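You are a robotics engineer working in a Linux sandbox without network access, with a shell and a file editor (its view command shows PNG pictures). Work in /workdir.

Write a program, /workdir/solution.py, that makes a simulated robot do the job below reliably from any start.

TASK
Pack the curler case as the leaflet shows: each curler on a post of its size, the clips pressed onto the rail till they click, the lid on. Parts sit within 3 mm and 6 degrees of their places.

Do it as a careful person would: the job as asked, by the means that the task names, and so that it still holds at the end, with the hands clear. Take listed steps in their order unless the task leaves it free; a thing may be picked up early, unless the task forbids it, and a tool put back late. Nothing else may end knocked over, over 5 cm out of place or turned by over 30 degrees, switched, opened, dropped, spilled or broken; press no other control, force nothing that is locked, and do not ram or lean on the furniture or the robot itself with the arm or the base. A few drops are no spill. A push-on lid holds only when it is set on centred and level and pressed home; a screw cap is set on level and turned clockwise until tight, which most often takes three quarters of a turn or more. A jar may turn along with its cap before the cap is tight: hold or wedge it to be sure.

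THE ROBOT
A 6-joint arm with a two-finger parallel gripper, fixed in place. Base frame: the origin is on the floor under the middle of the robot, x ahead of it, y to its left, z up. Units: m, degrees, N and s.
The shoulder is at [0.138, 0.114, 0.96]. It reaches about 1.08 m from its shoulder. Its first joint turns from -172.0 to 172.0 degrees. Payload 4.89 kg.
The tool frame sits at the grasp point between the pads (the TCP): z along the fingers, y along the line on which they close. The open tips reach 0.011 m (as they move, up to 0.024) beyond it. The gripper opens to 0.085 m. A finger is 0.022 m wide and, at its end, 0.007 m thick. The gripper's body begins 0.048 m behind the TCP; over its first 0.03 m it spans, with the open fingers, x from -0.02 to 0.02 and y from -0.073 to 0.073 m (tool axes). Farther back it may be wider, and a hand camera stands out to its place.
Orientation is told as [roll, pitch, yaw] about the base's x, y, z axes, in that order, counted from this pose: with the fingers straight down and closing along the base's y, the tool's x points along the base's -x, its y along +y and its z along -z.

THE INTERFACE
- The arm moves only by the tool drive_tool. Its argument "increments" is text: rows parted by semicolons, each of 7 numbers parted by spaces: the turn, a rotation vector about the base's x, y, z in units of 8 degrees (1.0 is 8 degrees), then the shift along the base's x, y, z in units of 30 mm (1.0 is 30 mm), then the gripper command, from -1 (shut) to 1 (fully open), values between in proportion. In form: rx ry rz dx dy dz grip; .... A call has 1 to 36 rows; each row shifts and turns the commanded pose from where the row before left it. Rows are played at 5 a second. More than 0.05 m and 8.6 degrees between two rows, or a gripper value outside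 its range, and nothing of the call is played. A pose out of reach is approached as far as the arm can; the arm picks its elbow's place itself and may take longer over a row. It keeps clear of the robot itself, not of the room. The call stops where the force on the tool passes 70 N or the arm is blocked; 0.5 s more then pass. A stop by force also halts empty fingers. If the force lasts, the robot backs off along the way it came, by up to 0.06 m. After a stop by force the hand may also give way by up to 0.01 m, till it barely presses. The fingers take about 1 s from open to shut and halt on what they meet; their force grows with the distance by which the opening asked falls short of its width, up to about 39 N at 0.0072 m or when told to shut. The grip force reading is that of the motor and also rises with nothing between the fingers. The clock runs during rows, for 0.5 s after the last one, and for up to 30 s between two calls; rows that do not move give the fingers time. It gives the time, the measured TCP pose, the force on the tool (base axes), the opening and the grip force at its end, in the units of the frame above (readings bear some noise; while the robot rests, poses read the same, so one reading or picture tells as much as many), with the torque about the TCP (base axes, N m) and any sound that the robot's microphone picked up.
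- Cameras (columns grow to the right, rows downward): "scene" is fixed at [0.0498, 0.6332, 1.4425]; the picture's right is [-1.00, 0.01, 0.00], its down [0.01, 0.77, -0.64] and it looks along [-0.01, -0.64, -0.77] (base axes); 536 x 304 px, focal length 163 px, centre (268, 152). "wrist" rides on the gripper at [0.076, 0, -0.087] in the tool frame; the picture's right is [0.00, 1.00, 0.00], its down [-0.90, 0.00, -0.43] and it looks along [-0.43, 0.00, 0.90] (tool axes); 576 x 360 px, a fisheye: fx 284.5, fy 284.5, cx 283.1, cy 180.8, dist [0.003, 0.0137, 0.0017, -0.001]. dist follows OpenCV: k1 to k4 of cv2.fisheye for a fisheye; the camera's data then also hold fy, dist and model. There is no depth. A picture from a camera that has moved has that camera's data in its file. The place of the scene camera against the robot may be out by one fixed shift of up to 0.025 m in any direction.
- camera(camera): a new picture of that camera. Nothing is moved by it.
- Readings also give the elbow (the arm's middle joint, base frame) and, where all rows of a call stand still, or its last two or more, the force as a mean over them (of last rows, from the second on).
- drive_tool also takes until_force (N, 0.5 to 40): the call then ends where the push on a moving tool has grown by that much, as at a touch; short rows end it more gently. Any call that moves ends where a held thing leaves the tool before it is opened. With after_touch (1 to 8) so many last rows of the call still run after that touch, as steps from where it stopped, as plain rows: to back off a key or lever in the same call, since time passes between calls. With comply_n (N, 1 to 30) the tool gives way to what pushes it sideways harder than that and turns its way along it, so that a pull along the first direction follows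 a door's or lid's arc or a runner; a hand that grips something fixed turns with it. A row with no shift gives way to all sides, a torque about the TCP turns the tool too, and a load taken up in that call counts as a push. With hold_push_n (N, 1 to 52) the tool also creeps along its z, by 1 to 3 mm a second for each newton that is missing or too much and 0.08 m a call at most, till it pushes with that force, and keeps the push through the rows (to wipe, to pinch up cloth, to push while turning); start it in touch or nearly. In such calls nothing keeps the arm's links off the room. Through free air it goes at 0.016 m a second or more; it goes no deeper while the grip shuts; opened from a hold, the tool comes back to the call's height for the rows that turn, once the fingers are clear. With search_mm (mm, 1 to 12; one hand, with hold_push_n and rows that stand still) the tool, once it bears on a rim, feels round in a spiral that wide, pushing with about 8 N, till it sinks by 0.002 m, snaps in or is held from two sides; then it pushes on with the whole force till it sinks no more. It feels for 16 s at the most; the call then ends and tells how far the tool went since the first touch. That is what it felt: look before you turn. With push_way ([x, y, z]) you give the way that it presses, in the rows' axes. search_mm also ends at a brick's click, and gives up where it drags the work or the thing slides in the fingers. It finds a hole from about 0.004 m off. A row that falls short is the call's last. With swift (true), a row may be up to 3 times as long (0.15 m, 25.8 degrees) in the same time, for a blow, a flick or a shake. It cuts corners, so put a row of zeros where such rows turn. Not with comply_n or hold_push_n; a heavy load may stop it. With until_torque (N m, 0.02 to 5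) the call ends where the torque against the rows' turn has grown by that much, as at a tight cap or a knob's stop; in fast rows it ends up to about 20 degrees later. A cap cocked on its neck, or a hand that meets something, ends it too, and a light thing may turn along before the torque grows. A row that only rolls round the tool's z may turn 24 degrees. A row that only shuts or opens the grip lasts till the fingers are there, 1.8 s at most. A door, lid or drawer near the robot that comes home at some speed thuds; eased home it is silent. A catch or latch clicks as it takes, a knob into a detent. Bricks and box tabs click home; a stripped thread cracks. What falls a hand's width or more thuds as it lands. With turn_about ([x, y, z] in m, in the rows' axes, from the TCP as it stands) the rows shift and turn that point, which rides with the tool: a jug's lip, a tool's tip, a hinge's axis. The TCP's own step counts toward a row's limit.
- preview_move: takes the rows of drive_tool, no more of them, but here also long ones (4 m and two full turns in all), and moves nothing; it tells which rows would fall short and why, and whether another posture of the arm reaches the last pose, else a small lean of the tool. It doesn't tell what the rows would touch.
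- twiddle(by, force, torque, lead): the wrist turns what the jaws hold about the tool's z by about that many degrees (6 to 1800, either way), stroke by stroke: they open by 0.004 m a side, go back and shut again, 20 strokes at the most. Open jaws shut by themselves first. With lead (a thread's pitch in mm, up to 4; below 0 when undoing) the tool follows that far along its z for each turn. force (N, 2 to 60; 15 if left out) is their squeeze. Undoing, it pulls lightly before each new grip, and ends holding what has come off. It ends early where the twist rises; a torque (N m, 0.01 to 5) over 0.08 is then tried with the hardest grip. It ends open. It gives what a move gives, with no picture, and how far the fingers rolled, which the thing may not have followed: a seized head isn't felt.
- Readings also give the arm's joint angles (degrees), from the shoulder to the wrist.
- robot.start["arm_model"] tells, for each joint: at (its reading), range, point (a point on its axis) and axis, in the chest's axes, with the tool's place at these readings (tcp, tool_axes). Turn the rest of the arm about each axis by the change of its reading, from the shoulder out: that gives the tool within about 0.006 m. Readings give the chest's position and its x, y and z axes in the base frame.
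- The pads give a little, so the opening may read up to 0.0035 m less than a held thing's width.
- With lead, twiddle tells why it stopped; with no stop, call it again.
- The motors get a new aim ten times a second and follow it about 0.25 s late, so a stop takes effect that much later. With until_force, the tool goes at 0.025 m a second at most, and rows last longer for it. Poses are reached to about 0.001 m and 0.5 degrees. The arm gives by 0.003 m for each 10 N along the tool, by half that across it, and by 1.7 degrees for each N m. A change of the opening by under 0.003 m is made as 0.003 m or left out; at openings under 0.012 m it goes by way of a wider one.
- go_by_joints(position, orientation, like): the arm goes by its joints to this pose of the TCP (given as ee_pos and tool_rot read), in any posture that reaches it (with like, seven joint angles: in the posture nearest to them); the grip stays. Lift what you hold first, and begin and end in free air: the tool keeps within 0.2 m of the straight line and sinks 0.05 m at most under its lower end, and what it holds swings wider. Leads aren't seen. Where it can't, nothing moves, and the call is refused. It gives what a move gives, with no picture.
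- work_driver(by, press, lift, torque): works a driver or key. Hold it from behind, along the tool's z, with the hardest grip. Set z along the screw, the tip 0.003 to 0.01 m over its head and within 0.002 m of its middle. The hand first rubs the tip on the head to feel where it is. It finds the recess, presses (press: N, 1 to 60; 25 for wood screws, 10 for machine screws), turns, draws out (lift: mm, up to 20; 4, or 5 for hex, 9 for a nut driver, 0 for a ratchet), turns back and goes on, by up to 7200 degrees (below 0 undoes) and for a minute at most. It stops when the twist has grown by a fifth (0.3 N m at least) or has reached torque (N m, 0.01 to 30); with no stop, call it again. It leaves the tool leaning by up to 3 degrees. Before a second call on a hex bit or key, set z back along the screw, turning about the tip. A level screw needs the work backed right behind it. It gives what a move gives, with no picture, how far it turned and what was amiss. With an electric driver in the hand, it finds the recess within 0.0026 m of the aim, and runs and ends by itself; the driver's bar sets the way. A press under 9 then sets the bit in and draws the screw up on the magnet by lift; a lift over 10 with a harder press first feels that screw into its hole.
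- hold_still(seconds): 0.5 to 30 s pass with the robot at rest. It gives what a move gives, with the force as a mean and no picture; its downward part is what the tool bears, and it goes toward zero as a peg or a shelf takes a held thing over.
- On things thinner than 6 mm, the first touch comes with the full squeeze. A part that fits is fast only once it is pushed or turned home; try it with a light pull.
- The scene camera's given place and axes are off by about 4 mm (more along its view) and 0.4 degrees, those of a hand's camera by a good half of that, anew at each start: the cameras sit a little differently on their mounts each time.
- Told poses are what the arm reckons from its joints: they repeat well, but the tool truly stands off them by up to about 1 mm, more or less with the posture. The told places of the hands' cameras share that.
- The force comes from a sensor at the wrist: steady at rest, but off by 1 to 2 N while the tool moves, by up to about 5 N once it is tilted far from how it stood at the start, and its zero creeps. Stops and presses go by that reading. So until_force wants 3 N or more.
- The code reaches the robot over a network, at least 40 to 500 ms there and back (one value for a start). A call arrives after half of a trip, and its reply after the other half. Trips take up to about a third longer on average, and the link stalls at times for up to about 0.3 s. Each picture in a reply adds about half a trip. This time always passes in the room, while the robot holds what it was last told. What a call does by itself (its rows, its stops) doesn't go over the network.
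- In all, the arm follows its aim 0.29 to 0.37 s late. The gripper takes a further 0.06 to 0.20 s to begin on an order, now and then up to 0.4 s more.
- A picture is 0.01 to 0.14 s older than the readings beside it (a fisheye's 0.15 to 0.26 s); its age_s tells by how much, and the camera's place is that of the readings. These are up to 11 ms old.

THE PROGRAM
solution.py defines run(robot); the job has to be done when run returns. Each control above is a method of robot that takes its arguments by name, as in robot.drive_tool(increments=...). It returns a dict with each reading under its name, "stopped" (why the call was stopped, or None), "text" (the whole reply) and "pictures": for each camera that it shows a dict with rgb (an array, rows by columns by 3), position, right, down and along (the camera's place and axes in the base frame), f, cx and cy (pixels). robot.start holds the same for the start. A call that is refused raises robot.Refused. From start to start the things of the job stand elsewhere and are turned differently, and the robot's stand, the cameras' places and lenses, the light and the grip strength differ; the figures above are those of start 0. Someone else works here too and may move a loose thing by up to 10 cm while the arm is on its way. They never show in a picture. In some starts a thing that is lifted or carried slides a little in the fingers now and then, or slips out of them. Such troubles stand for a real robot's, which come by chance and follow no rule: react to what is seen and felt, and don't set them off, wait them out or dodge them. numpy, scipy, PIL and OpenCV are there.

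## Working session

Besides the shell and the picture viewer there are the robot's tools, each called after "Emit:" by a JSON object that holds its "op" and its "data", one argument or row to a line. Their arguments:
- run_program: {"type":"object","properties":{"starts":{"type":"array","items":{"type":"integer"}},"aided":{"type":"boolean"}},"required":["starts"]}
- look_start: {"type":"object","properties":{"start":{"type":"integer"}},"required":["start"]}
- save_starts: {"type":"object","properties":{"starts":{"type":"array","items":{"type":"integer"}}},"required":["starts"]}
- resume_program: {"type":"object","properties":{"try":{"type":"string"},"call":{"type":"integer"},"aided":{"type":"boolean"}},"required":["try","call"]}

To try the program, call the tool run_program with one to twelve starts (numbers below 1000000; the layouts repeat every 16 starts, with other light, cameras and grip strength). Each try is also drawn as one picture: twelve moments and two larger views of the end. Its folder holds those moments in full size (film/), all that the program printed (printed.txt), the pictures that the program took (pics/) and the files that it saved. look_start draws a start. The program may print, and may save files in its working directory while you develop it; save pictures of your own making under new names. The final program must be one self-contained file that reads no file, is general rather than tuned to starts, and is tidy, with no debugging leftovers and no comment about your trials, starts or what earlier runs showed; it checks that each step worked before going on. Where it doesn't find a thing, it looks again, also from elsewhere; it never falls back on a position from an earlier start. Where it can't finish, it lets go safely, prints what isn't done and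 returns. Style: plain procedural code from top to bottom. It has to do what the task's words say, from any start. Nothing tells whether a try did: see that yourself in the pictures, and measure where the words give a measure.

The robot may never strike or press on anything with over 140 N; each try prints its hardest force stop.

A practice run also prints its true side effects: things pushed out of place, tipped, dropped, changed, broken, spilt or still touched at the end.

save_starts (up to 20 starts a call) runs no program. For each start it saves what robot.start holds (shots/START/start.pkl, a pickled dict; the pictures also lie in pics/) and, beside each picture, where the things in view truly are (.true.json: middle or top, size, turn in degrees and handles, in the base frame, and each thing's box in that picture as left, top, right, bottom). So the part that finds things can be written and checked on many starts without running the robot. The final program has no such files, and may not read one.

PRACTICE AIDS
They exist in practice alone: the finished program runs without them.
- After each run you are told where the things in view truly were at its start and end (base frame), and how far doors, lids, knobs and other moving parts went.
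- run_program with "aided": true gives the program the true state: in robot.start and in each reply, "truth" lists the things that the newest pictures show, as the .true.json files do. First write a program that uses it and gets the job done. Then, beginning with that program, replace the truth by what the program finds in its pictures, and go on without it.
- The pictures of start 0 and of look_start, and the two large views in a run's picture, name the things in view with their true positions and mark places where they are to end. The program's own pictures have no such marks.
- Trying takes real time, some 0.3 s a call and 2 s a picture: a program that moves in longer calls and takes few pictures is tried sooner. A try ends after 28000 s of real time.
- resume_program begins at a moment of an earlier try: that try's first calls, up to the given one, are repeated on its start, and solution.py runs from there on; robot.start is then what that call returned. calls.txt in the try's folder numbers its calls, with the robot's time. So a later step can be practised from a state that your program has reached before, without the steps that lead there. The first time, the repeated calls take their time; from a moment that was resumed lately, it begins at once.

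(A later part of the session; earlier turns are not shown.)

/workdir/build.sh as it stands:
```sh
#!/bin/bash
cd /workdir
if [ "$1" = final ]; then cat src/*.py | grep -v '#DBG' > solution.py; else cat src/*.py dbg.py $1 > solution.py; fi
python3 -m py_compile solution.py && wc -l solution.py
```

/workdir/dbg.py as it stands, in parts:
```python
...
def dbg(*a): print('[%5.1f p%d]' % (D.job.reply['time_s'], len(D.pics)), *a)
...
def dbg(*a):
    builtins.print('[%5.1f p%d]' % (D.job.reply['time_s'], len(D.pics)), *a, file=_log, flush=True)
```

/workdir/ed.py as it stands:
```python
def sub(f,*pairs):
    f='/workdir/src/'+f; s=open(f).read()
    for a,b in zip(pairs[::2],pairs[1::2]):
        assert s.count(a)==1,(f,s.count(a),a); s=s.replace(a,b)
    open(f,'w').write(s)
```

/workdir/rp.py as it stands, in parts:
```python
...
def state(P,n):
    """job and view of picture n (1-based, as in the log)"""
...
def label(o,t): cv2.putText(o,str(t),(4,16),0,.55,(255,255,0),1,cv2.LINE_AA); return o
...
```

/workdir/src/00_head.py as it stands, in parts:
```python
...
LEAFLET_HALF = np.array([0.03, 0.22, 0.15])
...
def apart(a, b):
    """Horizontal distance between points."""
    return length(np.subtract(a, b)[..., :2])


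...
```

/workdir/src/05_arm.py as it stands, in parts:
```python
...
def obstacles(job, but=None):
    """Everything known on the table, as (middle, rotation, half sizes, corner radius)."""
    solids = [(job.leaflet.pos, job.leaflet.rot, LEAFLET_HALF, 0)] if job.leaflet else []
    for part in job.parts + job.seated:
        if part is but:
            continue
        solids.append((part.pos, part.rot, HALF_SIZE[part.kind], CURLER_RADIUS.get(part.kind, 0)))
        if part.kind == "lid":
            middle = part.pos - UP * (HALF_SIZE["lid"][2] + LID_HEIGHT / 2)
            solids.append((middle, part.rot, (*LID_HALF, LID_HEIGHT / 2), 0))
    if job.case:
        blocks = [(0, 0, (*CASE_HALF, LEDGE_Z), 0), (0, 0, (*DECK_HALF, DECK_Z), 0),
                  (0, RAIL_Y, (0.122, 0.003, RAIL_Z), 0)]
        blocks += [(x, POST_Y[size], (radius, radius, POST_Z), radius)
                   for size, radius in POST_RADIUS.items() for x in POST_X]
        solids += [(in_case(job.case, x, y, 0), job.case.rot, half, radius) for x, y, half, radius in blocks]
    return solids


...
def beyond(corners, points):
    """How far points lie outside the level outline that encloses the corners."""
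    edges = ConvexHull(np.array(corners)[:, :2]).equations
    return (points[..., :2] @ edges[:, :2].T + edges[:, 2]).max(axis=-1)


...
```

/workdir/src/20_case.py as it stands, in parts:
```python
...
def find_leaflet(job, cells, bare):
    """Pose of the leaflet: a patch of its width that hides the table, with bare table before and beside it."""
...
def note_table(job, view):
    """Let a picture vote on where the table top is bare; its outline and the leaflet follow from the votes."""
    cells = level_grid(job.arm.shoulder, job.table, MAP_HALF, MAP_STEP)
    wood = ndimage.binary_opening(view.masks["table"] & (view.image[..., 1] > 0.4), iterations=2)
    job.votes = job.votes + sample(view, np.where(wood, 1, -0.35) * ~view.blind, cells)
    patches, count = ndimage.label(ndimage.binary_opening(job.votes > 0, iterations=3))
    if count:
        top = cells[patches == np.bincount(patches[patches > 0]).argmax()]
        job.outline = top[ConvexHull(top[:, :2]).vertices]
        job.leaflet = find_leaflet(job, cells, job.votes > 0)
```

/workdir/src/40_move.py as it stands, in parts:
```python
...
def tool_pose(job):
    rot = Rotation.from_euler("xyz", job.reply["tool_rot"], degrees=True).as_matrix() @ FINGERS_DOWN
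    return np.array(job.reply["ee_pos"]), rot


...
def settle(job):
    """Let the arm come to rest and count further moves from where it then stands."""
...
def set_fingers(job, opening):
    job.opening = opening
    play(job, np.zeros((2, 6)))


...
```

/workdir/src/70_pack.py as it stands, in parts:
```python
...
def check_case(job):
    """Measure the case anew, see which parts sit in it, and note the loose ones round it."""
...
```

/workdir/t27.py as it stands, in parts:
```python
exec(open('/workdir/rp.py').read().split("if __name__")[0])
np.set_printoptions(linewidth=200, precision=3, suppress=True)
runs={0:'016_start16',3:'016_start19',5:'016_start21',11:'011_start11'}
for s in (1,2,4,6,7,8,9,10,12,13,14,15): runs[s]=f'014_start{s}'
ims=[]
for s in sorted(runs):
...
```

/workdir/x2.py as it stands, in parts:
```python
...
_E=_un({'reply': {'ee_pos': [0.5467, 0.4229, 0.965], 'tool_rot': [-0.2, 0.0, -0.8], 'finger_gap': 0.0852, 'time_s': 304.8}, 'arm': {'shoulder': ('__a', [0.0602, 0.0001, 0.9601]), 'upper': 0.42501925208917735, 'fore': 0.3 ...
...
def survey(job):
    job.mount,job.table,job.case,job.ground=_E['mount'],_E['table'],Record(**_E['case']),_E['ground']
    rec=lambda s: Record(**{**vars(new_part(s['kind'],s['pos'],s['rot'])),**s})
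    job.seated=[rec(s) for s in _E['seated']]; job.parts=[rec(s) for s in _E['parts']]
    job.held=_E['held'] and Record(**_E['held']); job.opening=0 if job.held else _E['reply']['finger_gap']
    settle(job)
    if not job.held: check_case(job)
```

View /workdir/v/a.png

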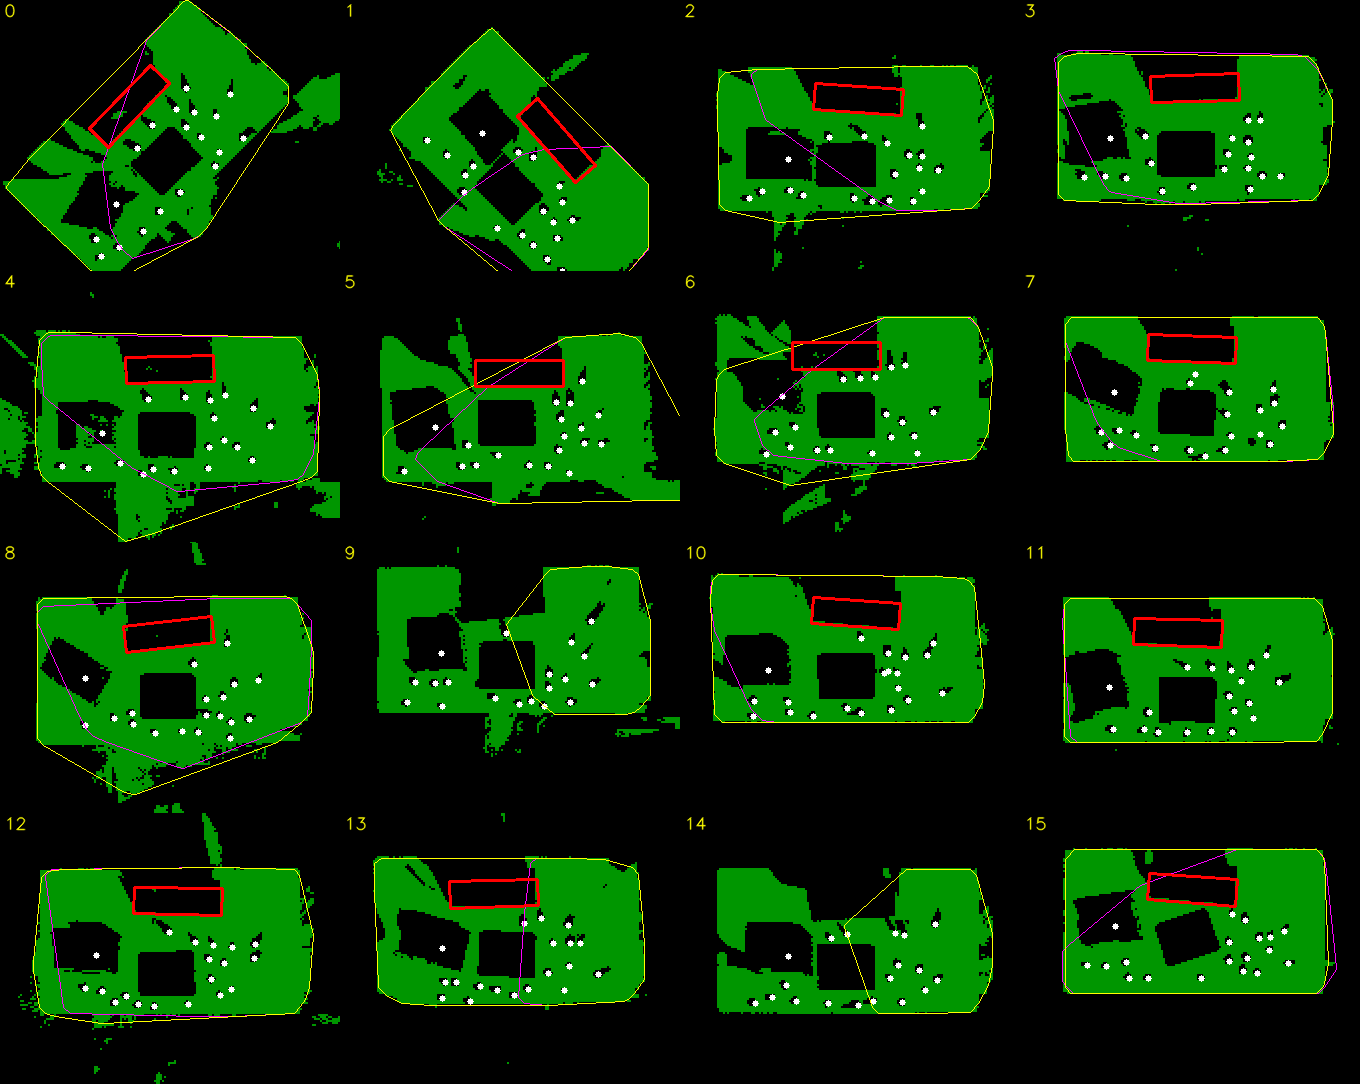

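```bash
cd /workdir && python3 - <<'EOF'
from ed import sub
sub('20_case.py','''    patches, count = ndimage.label(ndimage.binary_opening(job.votes > 0, iterations=3))
    if count:
        top = cells[patches == np.bincount(patches[patches > 0]).argmax()]
        job.outline = top[ConvexHull(top[:, :2]).vertices]
        job.leaflet = find_leaflet(job, cells, job.votes > 0)
''','''    known = beyond(job.ground, cells) < 0
    top = cells[ndimage.binary_propagation(known, mask=known | ndimage.binary_opening(job.votes > 0, iterations=3))]
    job.outline = top[ConvexHull(top[:, :2]).vertices]
    job.leaflet = find_leaflet(job, cells, job.votes > 0)
''')
s=open('resume.py').read().replace("    settle(job)\n    if not job.held: check_case(job)","    job.outline=_E.get('outline'); job.leaflet=_E.get('leaflet') and Record(**_E['leaflet']); job.votes=np.array(_E['votes'],float)\n    settle(job)\n    if not job.held: check_case(job)")
s=s.replace("open('/workdir/x2.py'","""exec(open('/workdir/rp.py').read().split("if __name__")[0])
job,_=state(P,n)
for k in list(range(1,12)): note_table(job,state(P,k)[1])
e.update(votes=np.sign(job.votes).astype(int)*2,outline=job.outline,leaflet=job.leaflet and vars(job.leaflet))
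open('/workdir/x2.py'""")
open('resume.py','w').write(s)
EOF
./build.sh;python3 t27.py | cut -c1-140; python3 resume.py 016_start21 38
```

```text
1598 solution.py
0 (array([0.802, 0.398]), 45, 0.61) (array([0.787, 0.412]), 45, 0.84) gap 0.094 at 21 over 0.000 at 1 (0) 0.41s
1 (array([ 0.619, -0.789]), -48, 0.8) (array([ 0.619, -0.789]), -48, 0.92) gap 0.089 at 18 over 0.000 at 1 (0) 0.48s
2 (array([0.802, 0.413]), -3, 0.89) (array([0.802, 0.413]), -3, 0.89) gap 0.100 at 44 over 0.000 at 1 (0) 0.36s
3 (array([0.859, 0.369]), 3, 0.89) (array([0.858, 0.369]), 1, 0.91) gap 0.100 at 1 over 0.000 at 1 (0) 0.46s
4 (array([0.806, 0.418]), 1, 0.86) (array([0.806, 0.418]), 1, 0.93) gap 0.097 at 24 over 0.000 at 1 (0) 0.44s
5 (array([0.786, 0.023]), 0, 0.87) (array([0.786, 0.023]), 0, 0.91) gap -0.033 at 40 over 0.000 at 1 (0) 0.43s
6 None (array([0.874, 0.51 ]), 0, 0.77) gap 0.029 at 20 over 0.000 at 1 (0) 0.44s
7 (array([0.909, 0.423]), -2, 0.88) (array([0.909, 0.423]), -2, 0.96) gap 0.075 at 47 over 0.000 at 1 (0) 0.39s
8 (array([0.835, 0.359]), 6, 0.86) (array([0.836, 0.349]), 6, 0.93) gap 0.046 at 36 over 0.000 at 1 (0) 0.53s
9 (array([0.976, 0.063]), 10, 0.68) (array([0.983, 0.077]), 6, 0.87) gap 0.076 at 22 over 0.000 at 1 (0) 0.42s
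10 (array([0.942, 0.339]), -2, 0.86) (array([0.942, 0.35 ]), -4, 0.87) gap 0.071 at 32 over 0.000 at 1 (0) 0.41s
11 (array([0.846, 0.536]), -1, 0.87) (array([0.846, 0.536]), -1, 0.88) gap 0.100 at 1 over 0.000 at 1 (0) 0.53s
12 (array([0.857, 0.46 ]), 0, 0.87) (array([0.857, 0.46 ]), 0, 0.88) gap 0.098 at 21 over 0.000 at 1 (0) 0.54s
13 (array([0.896, 0.474]), 1, 0.87) (array([0.896, 0.474]), 1, 0.87) gap 0.092 at 31 over 0.000 at 1 (0) 0.51s
14 (array([0.827, 0.327]), 4, 0.83) (array([0.836, 0.329]), 2, 0.88) gap 0.042 at 54 over 0.000 at 1 (0) 0.41s
15 (array([0.925, 0.116]), -4, 0.82) (array([0.915, 0.117]), -4, 0.88) gap 0.065 at 49 over 0.000 at 1 (0) 0.50s
1618 solution.py
picture 38 is call ['194', '359.1', 's', 'camera'] -> resume at call 193
```

```bash
cd /workdir && python3 - <<'EOF'
from ed import sub
sub('05_arm.py','job.leaflet.rot, LEAFLET_HALF, 0)]','job.leaflet.rot, LEAFLET_HALF + 0.01, 0)]')
EOF
cat > x4.py <<'EOF'
_plan = plan_step
def plan_step(job, kind):
    if kind == STOP_AT: raise RuntimeError("practice ends here")
    return _plan(job, kind)
STOP_AT = "small"
EOF
./build.sh; python3 resume.py 016_start21 38 x4.py
```

```text
1598 solution.py
1623 solution.py
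picture 38 is call ['194', '359.1', 's', 'camera'] -> resume at call 193
```

Emit:
{"op": "resume_program", "data": {
  "try": "016_start21",
  "call": 193
}}

```text
start 21: the program ran to its end; ended at 469 s after 54 calls; force stops 0; side effects: none; picture: runs/017_start21/film.png
truly, at the start (base frame, m): curler case middle [0.591, 0.073, 0.781], turned 90.0 degrees; large curler middle [0.701, -0.232, 0.77], turned 82.0 degrees; large curler middle [0.708, -0.165, 0.77], turned 63.0 degrees; large curler middle [0.466, -0.177, 0.77], turned 138.0 degrees; large curler middle [0.623, -0.188, 0.77], turned 13.0 degrees; medium curler middle [0.386, -0.124, 0.77], turned 84.0 degrees; medium curler middle [0.502, -0.304, 0.77], turned 52.0 degrees; medium curler middle [0.812, -0.292, 0.77], turned -69.0 degrees; medium curler middle [0.496, -0.388, 0.77], turned 51.0 degrees; small curler middle [0.35, -0.229, 0.77], turned -155.0 degrees; small curler middle [0.537, -0.202, 0.77], turned -101.0 degrees; small curler middle [0.64, -0.375, 0.77], turned 75.0 degrees; small curler middle [0.578, -0.289, 0.77], turned -24.0 degrees; curler case lid middle [0.582, 0.439, 0.791], turned 7.0 degrees; curler clip middle [0.494, 0.282, 0.748], turned 96.0 degrees; curler clip middle [0.393, 0.236, 0.748], turned -25.0 degrees
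truly, at the end (base frame, m): curler case middle [0.591, 0.073, 0.781], turned 90.0 degrees; large curler middle [0.525, 0.041, 0.812], turned 111.0 degrees; large curler middle [0.524, -0.023, 0.812], turned 47.0 degrees; large curler middle [0.525, 0.169, 0.812], turned -174.0 degrees; large curler middle [0.525, 0.105, 0.812], turned 58.0 degrees; medium curler middle [0.579, 0.105, 0.812], turned 84.0 degrees; medium curler middle [0.578, -0.023, 0.812], turned 88.0 degrees; medium curler middle [0.579, 0.041, 0.812], turned -56.0 degrees; medium curler middle [0.579, 0.169, 0.812], turned 127.0 degrees; small curler middle [0.35, -0.229, 0.77], turned -155.0 degrees; small curler middle [0.53, -0.208, 0.77], turned -98.0 degrees; small curler middle [0.64, -0.375, 0.77], turned 75.0 degrees; small curler middle [0.578, -0.289, 0.77], turned -24.0 degrees; curler case lid middle [0.582, 0.439, 0.791], turned 7.0 degrees; curler clip middle [0.494, 0.282, 0.748], turned 96.0 degrees; curler clip middle [0.393, 0.236, 0.748], turned -25.0 degrees
Not finished: practice ends here. Not in place: 4 x small curler, 6 x clip, 1 x lid.
```

```bash
cd /workdir && grep -v "^ \|^Trace\|^Runt\|^$" runs/017_start21/log.txt | cut -c1-150; grep -c settling runs/017_start21/log.txt; ls shots/21/pics
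```

```text
[362.7 p1] case (array([590.434,  72.781, 740.936]), np.float64(90.05385147351348))
[374.9 p2] take medium move lean -40 skew 12 w 0.06 cost 10.55 True [1009.881 -262.95   757.936] [-0.032 -0.999  0.   ] 
[383.0 p2] grasped 0.0648 39.2 [-0.032  0.434  0.809]
[383.0 p2] set down [ 0.695 -0.137  0.   ] 0 -40 cost 4.20
[400.7 p2] down at [ 0.257 -0.081 -0.324] [1.4, -1.0, 0.5]
[409.1 p3] take medium tip lean -30 skew 0 w 0.034 cost 2.22 True [ 698.016 -136.968  757.936] [-0.185 -0.983 -0.   ] 
[417.0 p3] grasped 0.032 39.2 [-0.2    0.39  -0.521]
[417.0 p3] set down [ 0.59  -0.137  0.   ] 330 60 cost 2.75
[428.9 p3] ARRIVE True [ 1.24   1.746 -0.762] 0.4 [ 0.6   -0.143  0.79 ] [-28.8, 57.6, 0.0, 61.5, 59.1, 89.3, 0.5] time_s: 428.9 | ee_pos: [0.6009, -0
[432.0 p3] down at [ 0.24  -0.154 -1.562] [-1.6, 2.3, -1.2]
[439.4 p4] take medium pack lean 0 skew 0 w 0.034 cost 1.46 True [ 589.808 -137.183  770.936] [0. 0. 1.] 
[446.8 p4] grasped 0.0332 39.6 [0.292 0.383 0.157]
[451.6 p5] edges 116 107 -0.31209901354732433
[458.0 p5] down medium True [ 0.253  0.244 -0.101] [0.4, -0.1, 1.1] 0.0332
[465.9 p6] case (array([590.712,  73.181, 740.936]), np.float64(90.08527457146884))
[465.9 p6] NOTE Traceback (most recent call last):
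[468.3 p7] END calls 47 cpu 3
0
000_scene.json
000_scene.png
000_scene.true.json
000_wrist.json
000_wrist.png
000_wrist.true.json
```

```bash
cd /workdir && cat > x5.py <<'EOF'

_drive, _travel = drive, travel
X = Record(n=0, armed=None)
def travel(job, pos, rot, opening=None):
    if job.held and job.held.kind == "lid":
        X.n += 1; X.armed = DROP[1] if X.n == DROP[0] else None
    r = _travel(job, pos, rot, opening); X.armed = None
    return r
def drive(job, poses, step=0.045, **limits):
    if X.armed and apart(job.aim[0], poses[-1][0]) > 0.01:
        far = np.array([apart(p[0], poses[-1][0]) for p in poses]) / apart(job.aim[0], poses[-1][0])
        n = int(np.argmin(np.abs(far - (1 - X.armed)))) + 1; X.armed = None
        _drive(job, poses[:n] + [poses[n - 1]], step)
        dbg("NOTE DROP ON PURPOSE", job.held.kind, (job.aim[0] - job.case.pos) @ job.case.rot * 1000)
        set_fingers(job, job.reply["finger_gap"] + 0.015); set_fingers(job, 0)
        job.aim = tool_pose(job)
        return False
    return _drive(job, poses, step, **limits)
EOF
grep "take lid" runs/016_start25/log.txt runs/014_start7/log.txt runs/014_start12/log.txt | cut -c1-130; (cat x5.py; echo "DROP=(2,0.6)") > x6.py; ./build.sh; python3 resume.py 016_start25 100 x6.py
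```

```text
runs/016_start25/log.txt:[1129.2 p101] take lid pack lean 0 skew 0 w 0.018 cost 1.09 True [808.546 387.158 829.063] [0. 0. 1.] 
runs/014_start7/log.txt:[872.9 p88] take lid pack lean 50 skew 0 w 0.018 cost 3.96 True [758.862 805.895 829.589] [0. 0. 1.]
runs/014_start12/log.txt:[943.3 p87] take lid pack lean 50 skew 0 w 0.018 cost 2.94 True [655.772 868.228 828.305] [0. 0. 1.]
1598 solution.py
1637 solution.py
picture 100 is call ['659', '1122.8', 's', 'camera'] -> resume at call 658
```

Emit:
{"op": "resume_program", "data": {
  "try": "016_start25",
  "call": 658
}}

```text
start 25: the program ran to its end; ended at 2300 s after 770 calls; force stops 0; side effects: none; picture: runs/018_start25/film.png
truly, at the start (base frame, m): curler case middle [0.73, 0.05, 0.781], turned -90.0 degrees; large curler middle [0.7, -0.154, 0.77], turned 65.0 degrees; large curler middle [0.905, 0.06, 0.77], turned 86.0 degrees; large curler middle [0.965, -0.359, 0.77], turned -49.0 degrees; large curler middle [0.56, -0.258, 0.77], turned -136.0 degrees; medium curler middle [0.568, -0.062, 0.77], turned 131.0 degrees; medium curler middle [0.649, -0.367, 0.77], turned 171.0 degrees; medium curler middle [0.544, -0.126, 0.77], turned 125.0 degrees; medium curler middle [0.633, -0.151, 0.77], turned -30.0 degrees; small curler middle [0.791, -0.327, 0.77], turned 122.0 degrees; small curler middle [0.555, -0.002, 0.77], turned 54.0 degrees; small curler middle [0.676, -0.232, 0.77], turned -18.0 degrees; small curler middle [0.861, -0.265, 0.77], turned -126.0 degrees; curler case lid middle [0.809, 0.387, 0.791], turned -86.0 degrees; curler clip middle [0.661, 0.354, 0.748], turned 18.0 degrees; curler clip middle [0.655, 0.417, 0.748], turned -151.0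 degrees
truly, at the end (base frame, m): curler case middle [0.73, 0.05, 0.781], turned -90.0 degrees; large curler middle [0.797, 0.082, 0.812], turned 95.0 degrees; large curler middle [0.797, -0.046, 0.812], turned 71.0 degrees; large curler middle [0.797, 0.018, 0.812], turned 40.0 degrees; large curler middle [0.796, 0.145, 0.812], turned -105.0 degrees; medium curler middle [0.742, 0.017, 0.812], turned 153.0 degrees; medium curler middle [0.743, -0.046, 0.812], turned -159.0 degrees; medium curler middle [0.742, 0.082, 0.812], turned -174.0 degrees; medium curler middle [0.741, 0.146, 0.812], turned 0.0 degrees; small curler middle [0.697, -0.047, 0.812], turned 50.0 degrees; small curler middle [0.697, 0.081, 0.812], turned 70.0 degrees; small curler middle [0.696, 0.145, 0.812], turned 12.0 degrees; small curler middle [0.696, 0.018, 0.812], turned -88.0 degrees; curler case lid middle [0.642, 0.197, 0.836], turned -115.0 degrees; curler clip middle [0.652, 0.11, 0.801], turned 90.0 degrees; curler clip middle [0.652, -0.05, 0.801], turned -90.0 degrees
Not finished: no small curler was found within reach. Not in place: 2 x small curler, 3 x clip, 1 x lid.
```

```bash
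cd /workdir; grep -v "^ \|^Trace\|^Runt\|^$" runs/018_start25/log.txt | cut -c1-170 | head -24; python3 rp.py 018_start25 3 3 4 5 6 7 9
```

```text
[1126.0 p1] case (array([730.08 ,  49.575, 740.063]), np.float64(-89.78736989077207))
[1131.2 p2] take lid pack lean 0 skew 0 w 0.018 cost 1.09 True [808.35  386.989 829.063] [0. 0. 1.] 
[1137.5 p2] grasped 0.018 35.0 [ 0.35   0.011 -0.324]
[1146.5 p2] NOTE DROP ON PURPOSE lid [-119.211  -46.175  228.636]
[1150.9 p2] ARRIVE False [  3.619 119.219  -2.398] 1.4 [0.68  0.049 0.97 ] [3.1, 23.1, 0.0, 88.0, 110.9, 89.9, -88.5] time_s: 1150.9 | ee_pos: [0.6837, 0.1685, 0.9681] | 
[1150.9 p2] LOST lid 0.0 [0.684 0.169 0.968] True
[1150.9 p3] search lid [array([0.684, 0.169, 0.931])] None 11
[1154.1 p4] search lid [] [0.632 0.204 0.824] 11
[1165.3 p7] STRAY fit lid [641.131 196.187 866.319] [-0.269  0.15   0.951] [(2188, 87, 2275), (1493, 88, 1581), (1882, 138, 2020)]
[1170.8 p8] take lid move lean 0 skew 0 w 0.018 cost 1.04 True [641.131 196.187 866.319] [-0.269  0.15   0.951] STRAY
[1175.6 p8] touched on the way down [-0.     0.     0.006]
[1175.6 p8] NOTE not taken
[1175.6 p8] search lid [array([0.641, 0.196, 0.866])] None 11
[1179.7 p9] search lid [array([0.641, 0.196, 0.866])] None 11
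[1184.0 p10] search lid [] [0.639 0.19  0.866] 11
[1195.3 p13] STRAY fit lid [641.037 194.889 866.353] [-0.308  0.165  0.937] [(1670, 87, 1757), (1506, 126, 1632), (1117, 58, 1175)]
[1200.7 p14] take lid move lean -30 skew 0 w 0.018 cost 1.40 True [641.037 194.889 866.353] [-0.308  0.165  0.937] STRAY
[1205.1 p14] touched on the way down [0.    0.    0.012]
[1205.1 p14] NOTE not taken
[1205.1 p14] search lid [array([0.641, 0.195, 0.866])] None 11
[1209.1 p15] search lid [array([0.641, 0.195, 0.866])] None 11
[1213.5 p16] search lid [] [0.639 0.19  0.866] 11
[1224.4 p19] STRAY fit lid [641.235 195.826 866.125] [-0.234  0.168  0.958] [(1669, 55, 1724), (1560, 177, 1737), (1242, 38, 1280)]
[1230.6 p20] take lid move lean 30 skew 0 w 0.018 cost 1.50 True [641.235 195.826 866.125] [-0.234  0.168  0.958] STRAY
```

View /workdir/v/a.png

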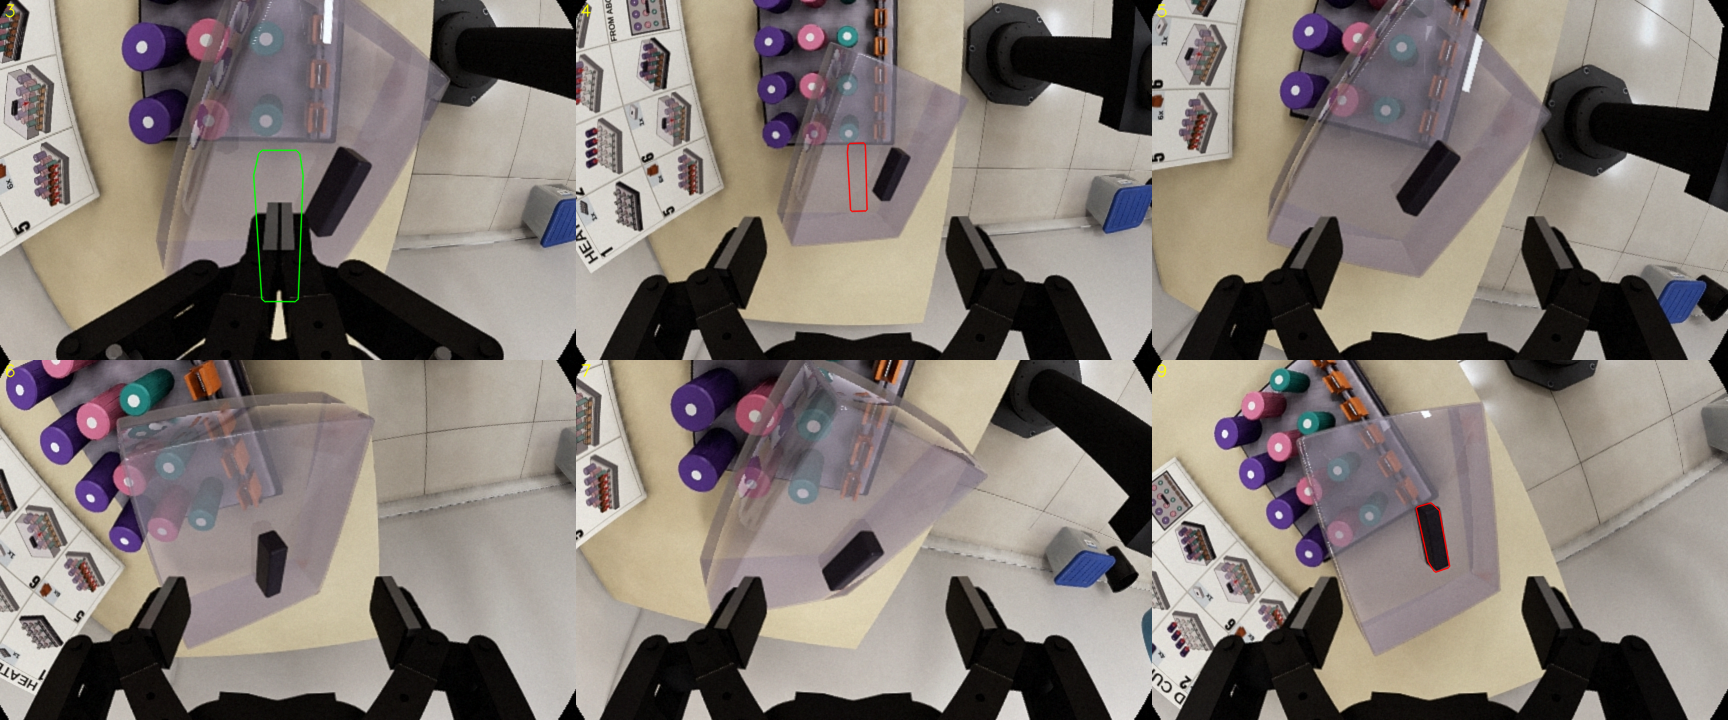

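```bash
cd /workdir; ls; wc -l src/*; cat build.sh; cat src/00_head.py src/05_arm.py
```

```text
__pycache__
build.sh
cal3.npy
dbg.py
e1.py
e2.py
e3.py
e4.py
e5.py
e6.py
e7.py
e8.py
e9.py
ed.py
lay.py
lib0.py
lib1.py
log.txt
mont.py
odd.py
pics
resume.py
rp.py
rq.py
runs
shots
solution.py
src
src_v1
start0
t1.py
t10.py
t11.py
t12.py
t13.py
t14.py
t15.py
t16.py
t17.py
t18.py
t19.py
t2.py
t20.py
t21.py
t22.py
t23.py
t24.py
t25.py
t26.py
t27.py
t28.py
t29.py
t3.py
t4.py
t5.py
t6.py
t7.py
t8.py
t9.py
tile.py
v
vis0.py
x1.py
x2.py
x3.py
x4.py
x5.py
x6.py
  122 src/00_head.py
  127 src/05_arm.py
  130 src/10_pictures.py
  113 src/20_case.py
  288 src/30_parts.py
  147 src/40_move.py
  181 src/50_survey.py
  211 src/60_handle.py
  248 src/70_pack.py
 1567 total
#!/bin/bash
cd /workdir
if [ "$1" = final ]; then cat src/*.py | grep -v '#DBG' > solution.py; else cat src/*.py dbg.py $1 > solution.py; fi
python3 -m py_compile solution.py && wc -l solution.py
"""Pack the heated curler set: twelve curlers, six clips, the lid.

Lengths are in metres and angles in degrees. A pose is a position and a rotation matrix in
the base frame. Everything that is known about the cell is measured at run time and kept in
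the record `job`; the constants below describe only the product and the hand.
"""
from functools import cache
from itertools import product
from types import SimpleNamespace as Record

import cv2
import numpy as np
from scipy import ndimage
from scipy.optimize import differential_evolution, least_squares
from scipy.spatial import ConvexHull
from scipy.spatial.transform import Rotation

UP = np.array([0.0, 0.0, 1.0])
FLIP = np.diag([1.0, -1.0, -1.0])

# The case, in its own frame: x along the rail, y from the rail to the large posts, z from the table.
CASE_HALF = (0.136, 0.106)
DECK_HALF = (0.128, 0.098)
DECK_ROUNDING = 0.0035
LEDGE_Z, DECK_Z, RAIL_Z, POST_Z = 0.034, 0.042, 0.060, 0.082
POST_X = (-0.096, -0.032, 0.032, 0.096)
POST_Y = {"large": 0.066, "medium": 0.012, "small": -0.034}
POST_RADIUS = {"large": 0.011, "medium": 0.0085, "small": 0.006}
RAIL_Y = -0.078
SLOT_X = (-0.10, -0.06, -0.02, 0.02, 0.06, 0.10)

# The loose parts. Their frames lie at their middles (the lid's in its handle), with z up when packed.
SIZES = ("large", "medium", "small")
CURLER_RADIUS = {"large": 0.0205, "medium": 0.017, "small": 0.0135}
HALF_SIZE = {size: np.array([radius, radius, 0.030]) for size, radius in CURLER_RADIUS.items()}
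HALF_SIZE.update(clip=np.array([0.013, 0.0085, 0.0185]), lid=np.array([0.035, 0.009, 0.013]))
NEEDED = {"large": 4, "medium": 4, "small": 4, "clip": 6, "lid": 1}
NAMES = {"large": "large curler", "medium": "medium curler", "small": "small curler", "clip": "clip", "lid": "lid"}
CURLER_HEIGHT = 0.060
DOT_RADIUS = 0.005
LID_HALF = (0.132, 0.102)
LID_HEIGHT = 0.076

# The leaflet on its stand, as a slab that leans back from its lower edge.
LEAFLET_HALF = np.array([0.03, 0.22, 0.15])
LEAFLET_LEAN = 26
MAP_HALF, MAP_STEP = 1.3, 0.01

# Hue range (degrees) and least saturation of each kind of part, in a balanced picture.
COLOURS = {"large": (245, 295, 0.27), "medium": (322, 364, 0.22), "small": (145, 200, 0.25), "clip": (6, 36, 0.4)}
TABLE_TINT = np.array([1.07, 1.0, 0.82])
USUAL_TABLE = 0.75

# The hand, in the tool frame.
FULL_OPENING = 0.085
FINGERS_DOWN = np.diag([-1.0, 1.0, -1.0])
CAMERA_PLACE = np.array([0.076, 0.0, -0.087])
CAMERA_AIM = np.array([-0.429, 0.0, 0.903])
LINK_RADIUS = 0.052
SAFE_HEIGHT = 0.115
SLIDE_ROOM = 0.008
LONGEST_SLIDE = 0.028
MOST_STEPS = 90
ALL_YAWS = np.arange(0, 360, 15)


# ---------------------------------------------------------------- geometry

def turn(axis, degrees):
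    """Rotation matrices about "x", "y" or "z", for one angle or many."""
    vectors = np.multiply.outer(degrees, np.eye(3)["xyz".index(axis)])
    return Rotation.from_rotvec(vectors, degrees=True).as_matrix()


def heading(degrees):
    angle = np.radians(degrees)
    return np.stack([np.cos(angle), np.sin(angle), 0 * angle], axis=-1)


def bearing(vector):
    return np.degrees(np.arctan2(vector[..., 1], vector[..., 0]))


def wrap(degrees, period=360.0):
    return (degrees + period / 2) % period - period / 2


def length(vector):
    return np.linalg.norm(vector, axis=-1)


def apart(a, b):
    """Horizontal distance between points."""
    return length(np.subtract(a, b)[..., :2])


def at_height(point, z):
    return np.array([point[0], point[1], z])


def angle_between(a, b):
    return np.degrees(Rotation.from_matrix(a @ b.T).magnitude())


def hand(yaw, lean=0.0):
    """Tool rotation; the camera lies towards yaw + 180 and a positive lean raises it."""
    return turn("z", yaw) @ turn("y", lean) @ FINGERS_DOWN


def placed(pos, rot, points):
    """Base-frame places of points that ride with one pose or many."""
    return pos[..., None, :] + points @ np.swapaxes(rot, -1, -2)


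def pairs(first, second):
    """Two flat arrays that hold every pairing of the given values."""
    return np.repeat(first, len(second), axis=0), np.concatenate([second] * len(first))


def in_case(case, x, y, z):
    """Base-frame place of a point given in the case's frame."""
    return case.pos + case.rot @ np.array([x, y, z])


# ---------------------------------------------------------------- the arm and the room it needs

def measure_arm(start):
    """Link lengths of the arm, from the joint axes that the robot tells."""
    model = start["arm_model"]
    points, tcp = np.add(model["point"], start["chest position"]), np.add(model["tcp"], start["chest position"])
    side, along = np.array(model["axis"][1]), np.array(model["axis"][6])
    hand_length = (tcp - points[5]) @ along
    joints = [points[1], points[3], points[4], tcp - hand_length * along]
    upper, fore, wrist = np.linalg.norm(np.cross(np.diff(joints, axis=0), side), axis=1)
    return Record(shoulder=points[0], upper=upper, fore=fore, wrist=wrist, hand=hand_length,
                  offset=(points[5] - points[0]) @ side)


def posture(arm, pos, rot):
    """The arm at one or many tool poses: is it at ease, its first and last joint angle, its links."""
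    along = rot[..., 2]
    outer = pos - arm.hand * along
    out = outer - arm.shoulder
    swing = bearing(out) - np.degrees(np.arcsin(np.minimum(arm.offset / apart(outer, arm.shoulder), 1)))
    side = heading(swing + 90)
    link = np.cross(side, along)
    spread = length(link)
    link = link / spread[..., None]
    inner = outer + arm.wrist * link
    end = inner - arm.offset * side
    stretch = length(end - arm.shoulder)
    way = (end - arm.shoulder) / stretch[..., None]
    ahead = (stretch ** 2 + arm.upper ** 2 - arm.fore ** 2) / (2 * stretch)
    rise = np.sqrt(np.maximum(arm.upper ** 2 - ahead ** 2, 0))
    elbow = arm.shoulder + way * ahead[..., None] + np.cross(way, side) * rise[..., None]
    roll = np.degrees(np.arctan2((np.cross(link, rot[..., 0]) * along).sum(-1), (link * rot[..., 0]).sum(-1)))
    links = [outer + 0.05 * along, outer, inner, (inner + end) / 2] + [end + t * (elbow - end) for t in (0, 0.25, 0.5)]
    return Record(spare=arm.upper + arm.fore - stretch, swing=swing, roll=roll, links=np.stack(links, axis=-2),
                  easy=(stretch < arm.upper + arm.fore - 0.005) & (stretch > 0.25) & (spread > 0.45)
                  & (np.abs(roll) < 168))


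def tip_reach(opening):
    """How far the finger tips stand beyond the TCP."""
    return np.interp(opening, (0, 0.017, 0.03, 0.043, 0.06, 0.085), (0.0238, 0.0243, 0.0238, 0.0222, 0.0193, 0.011))


def hand_balls(opening):
    """Balls (x, y, z, radius) in the tool frame that fill the fingers, the palm and the camera."""
    half, tip = opening / 2, tip_reach(opening)
    finger = [(x, half + 0.0035, tip - 0.0035, 0.0035) for x in (-0.0075, 0, 0.0075)]
    finger += [(x, half + 0.0065, tip - back, 0.0065) for x in (-0.0045, 0.0045) for back in (0.012, 0.022, 0.032)]
    finger += [(0, half + 0.016, tip - 0.054, 0.016), (0, 0.035 + 0.45 * half, -0.063, 0.02)]
    palm = [(0, 0, -0.068, 0.024), (0, 0, -0.1, 0.04), (0, 0, -0.14, 0.04), (0.083, 0, -0.1, 0.028),
            (-0.042, 0, -0.11, 0.022)]
    return np.array([(x, side * y, z, radius) for x, y, z, radius in finger for side in (-1, 1)] + palm)


def robot_balls(job, pos, rot, opening):
    """Base-frame middles and radii of the balls that fill the hand and the wrist."""
    balls = hand_balls(opening)
    links = posture(job.arm, pos, rot).links
    return (np.concatenate([placed(pos, rot, balls[:, :3]), links], axis=-2),
            np.concatenate([balls[:, 3], np.full(links.shape[-2], LINK_RADIUS)]))


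def obstacles(job, but=None):
    """Everything known on the table, as (middle, rotation, half sizes, corner radius)."""
    solids = [(job.leaflet.pos, job.leaflet.rot, LEAFLET_HALF + 0.01, 0)] if job.leaflet else []
    for part in job.parts + job.seated:
        if part is but:
            continue
        solids.append((part.pos, part.rot, HALF_SIZE[part.kind], CURLER_RADIUS.get(part.kind, 0)))
        if part.kind == "lid":
            middle = part.pos - UP * (HALF_SIZE["lid"][2] + LID_HEIGHT / 2)
            solids.append((middle, part.rot, (*LID_HALF, LID_HEIGHT / 2), 0))
    if job.case:
        blocks = [(0, 0, (*CASE_HALF, LEDGE_Z), 0), (0, 0, (*DECK_HALF, DECK_Z), 0),
                  (0, RAIL_Y, (0.122, 0.003, RAIL_Z), 0)]
        blocks += [(x, POST_Y[size], (radius, radius, POST_Z), radius)
                   for size, radius in POST_RADIUS.items() for x in POST_X]
        solids += [(in_case(job.case, x, y, 0), job.case.rot, half, radius) for x, y, half, radius in blocks]
    return solids


def clearance(solids, points, radii=0.0):
    """Least gap between the solids and each set of balls; gaps over 0.1 m count as that."""
    gap = np.full(points.shape[:-1], 0.1 + np.max(radii))
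    for middle, rot, half, corner in solids:
        near = length(points - middle) < length(np.array(half)) + 0.1 + np.max(radii)
        over = np.maximum(np.abs((points[near] - middle) @ rot) - half + (corner, corner, 0), 0)
        sideways = np.maximum(np.hypot(over[:, 0], over[:, 1]) - corner, 0)
        gap[near] = np.minimum(gap[near], np.hypot(sideways, over[:, 2]))
    return np.minimum((gap - radii).min(axis=-1), 0.1)


def beyond(corners, points):
    """How far points lie outside the level outline that encloses the corners."""
    edges = ConvexHull(np.array(corners)[:, :2]).equations
    return (points[..., :2] @ edges[:, :2].T + edges[:, 2]).max(axis=-1)


def by_robot(job, corners):
    """An outline's corners together with the open air round the robot."""
    return list(corners) + list(job.arm.shoulder + 0.35 * heading(np.arange(0, 360, 30)))


def overhang(job, points, radii):
    """How far each set of balls comes past the table's side and back edges, where a wall may stand."""
    if job.outline is None:
        return np.zeros(len(points))
    return np.maximum((beyond(by_robot(job, job.outline), points) + radii).max(axis=-1) + 0.01, 0)


def pose_cost(job, pos, rot, opening, but=None, least=0.001, lowest=0.008):
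    """How awkward tool poses are: tight, leaning, at full stretch, or out where walls may be."""
    arm = posture(job.arm, pos, rot)
    cost = np.full(len(pos), np.inf)
    if not arm.easy.any():
        return cost
    points, radii = robot_balls(job, pos[arm.easy], rot[arm.easy], opening)
    gap = clearance(obstacles(job, but), points, radii)
    height = (points[..., 2] - radii - job.table)[:, radii > 0.01].min(axis=1)
    outside = (beyond(by_robot(job, job.ground), points) + radii - 0.2 * (points[..., 2] - job.table)).max(axis=1)
    lean = np.degrees(np.arccos(np.clip(-rot[arm.easy, 2, 2], -1, 1)))
    tight = 0.01 / np.maximum(gap, 0.001) + 0.003 / np.maximum(height - lowest, 0.003) + 0.01 / arm.spare[arm.easy]
    exposed = 30 * np.maximum(outside, 0) + 200 * overhang(job, points, radii)
    cost[arm.easy] = np.where((gap > least) & (height > lowest) & (outside < 0.09), tight + lean / 60 + exposed, np.inf)
    return cost + np.abs(arm.roll - job.reply["joint angles"][6]) / 300 + np.maximum(np.abs(arm.roll) - 140, 0) / 30
```

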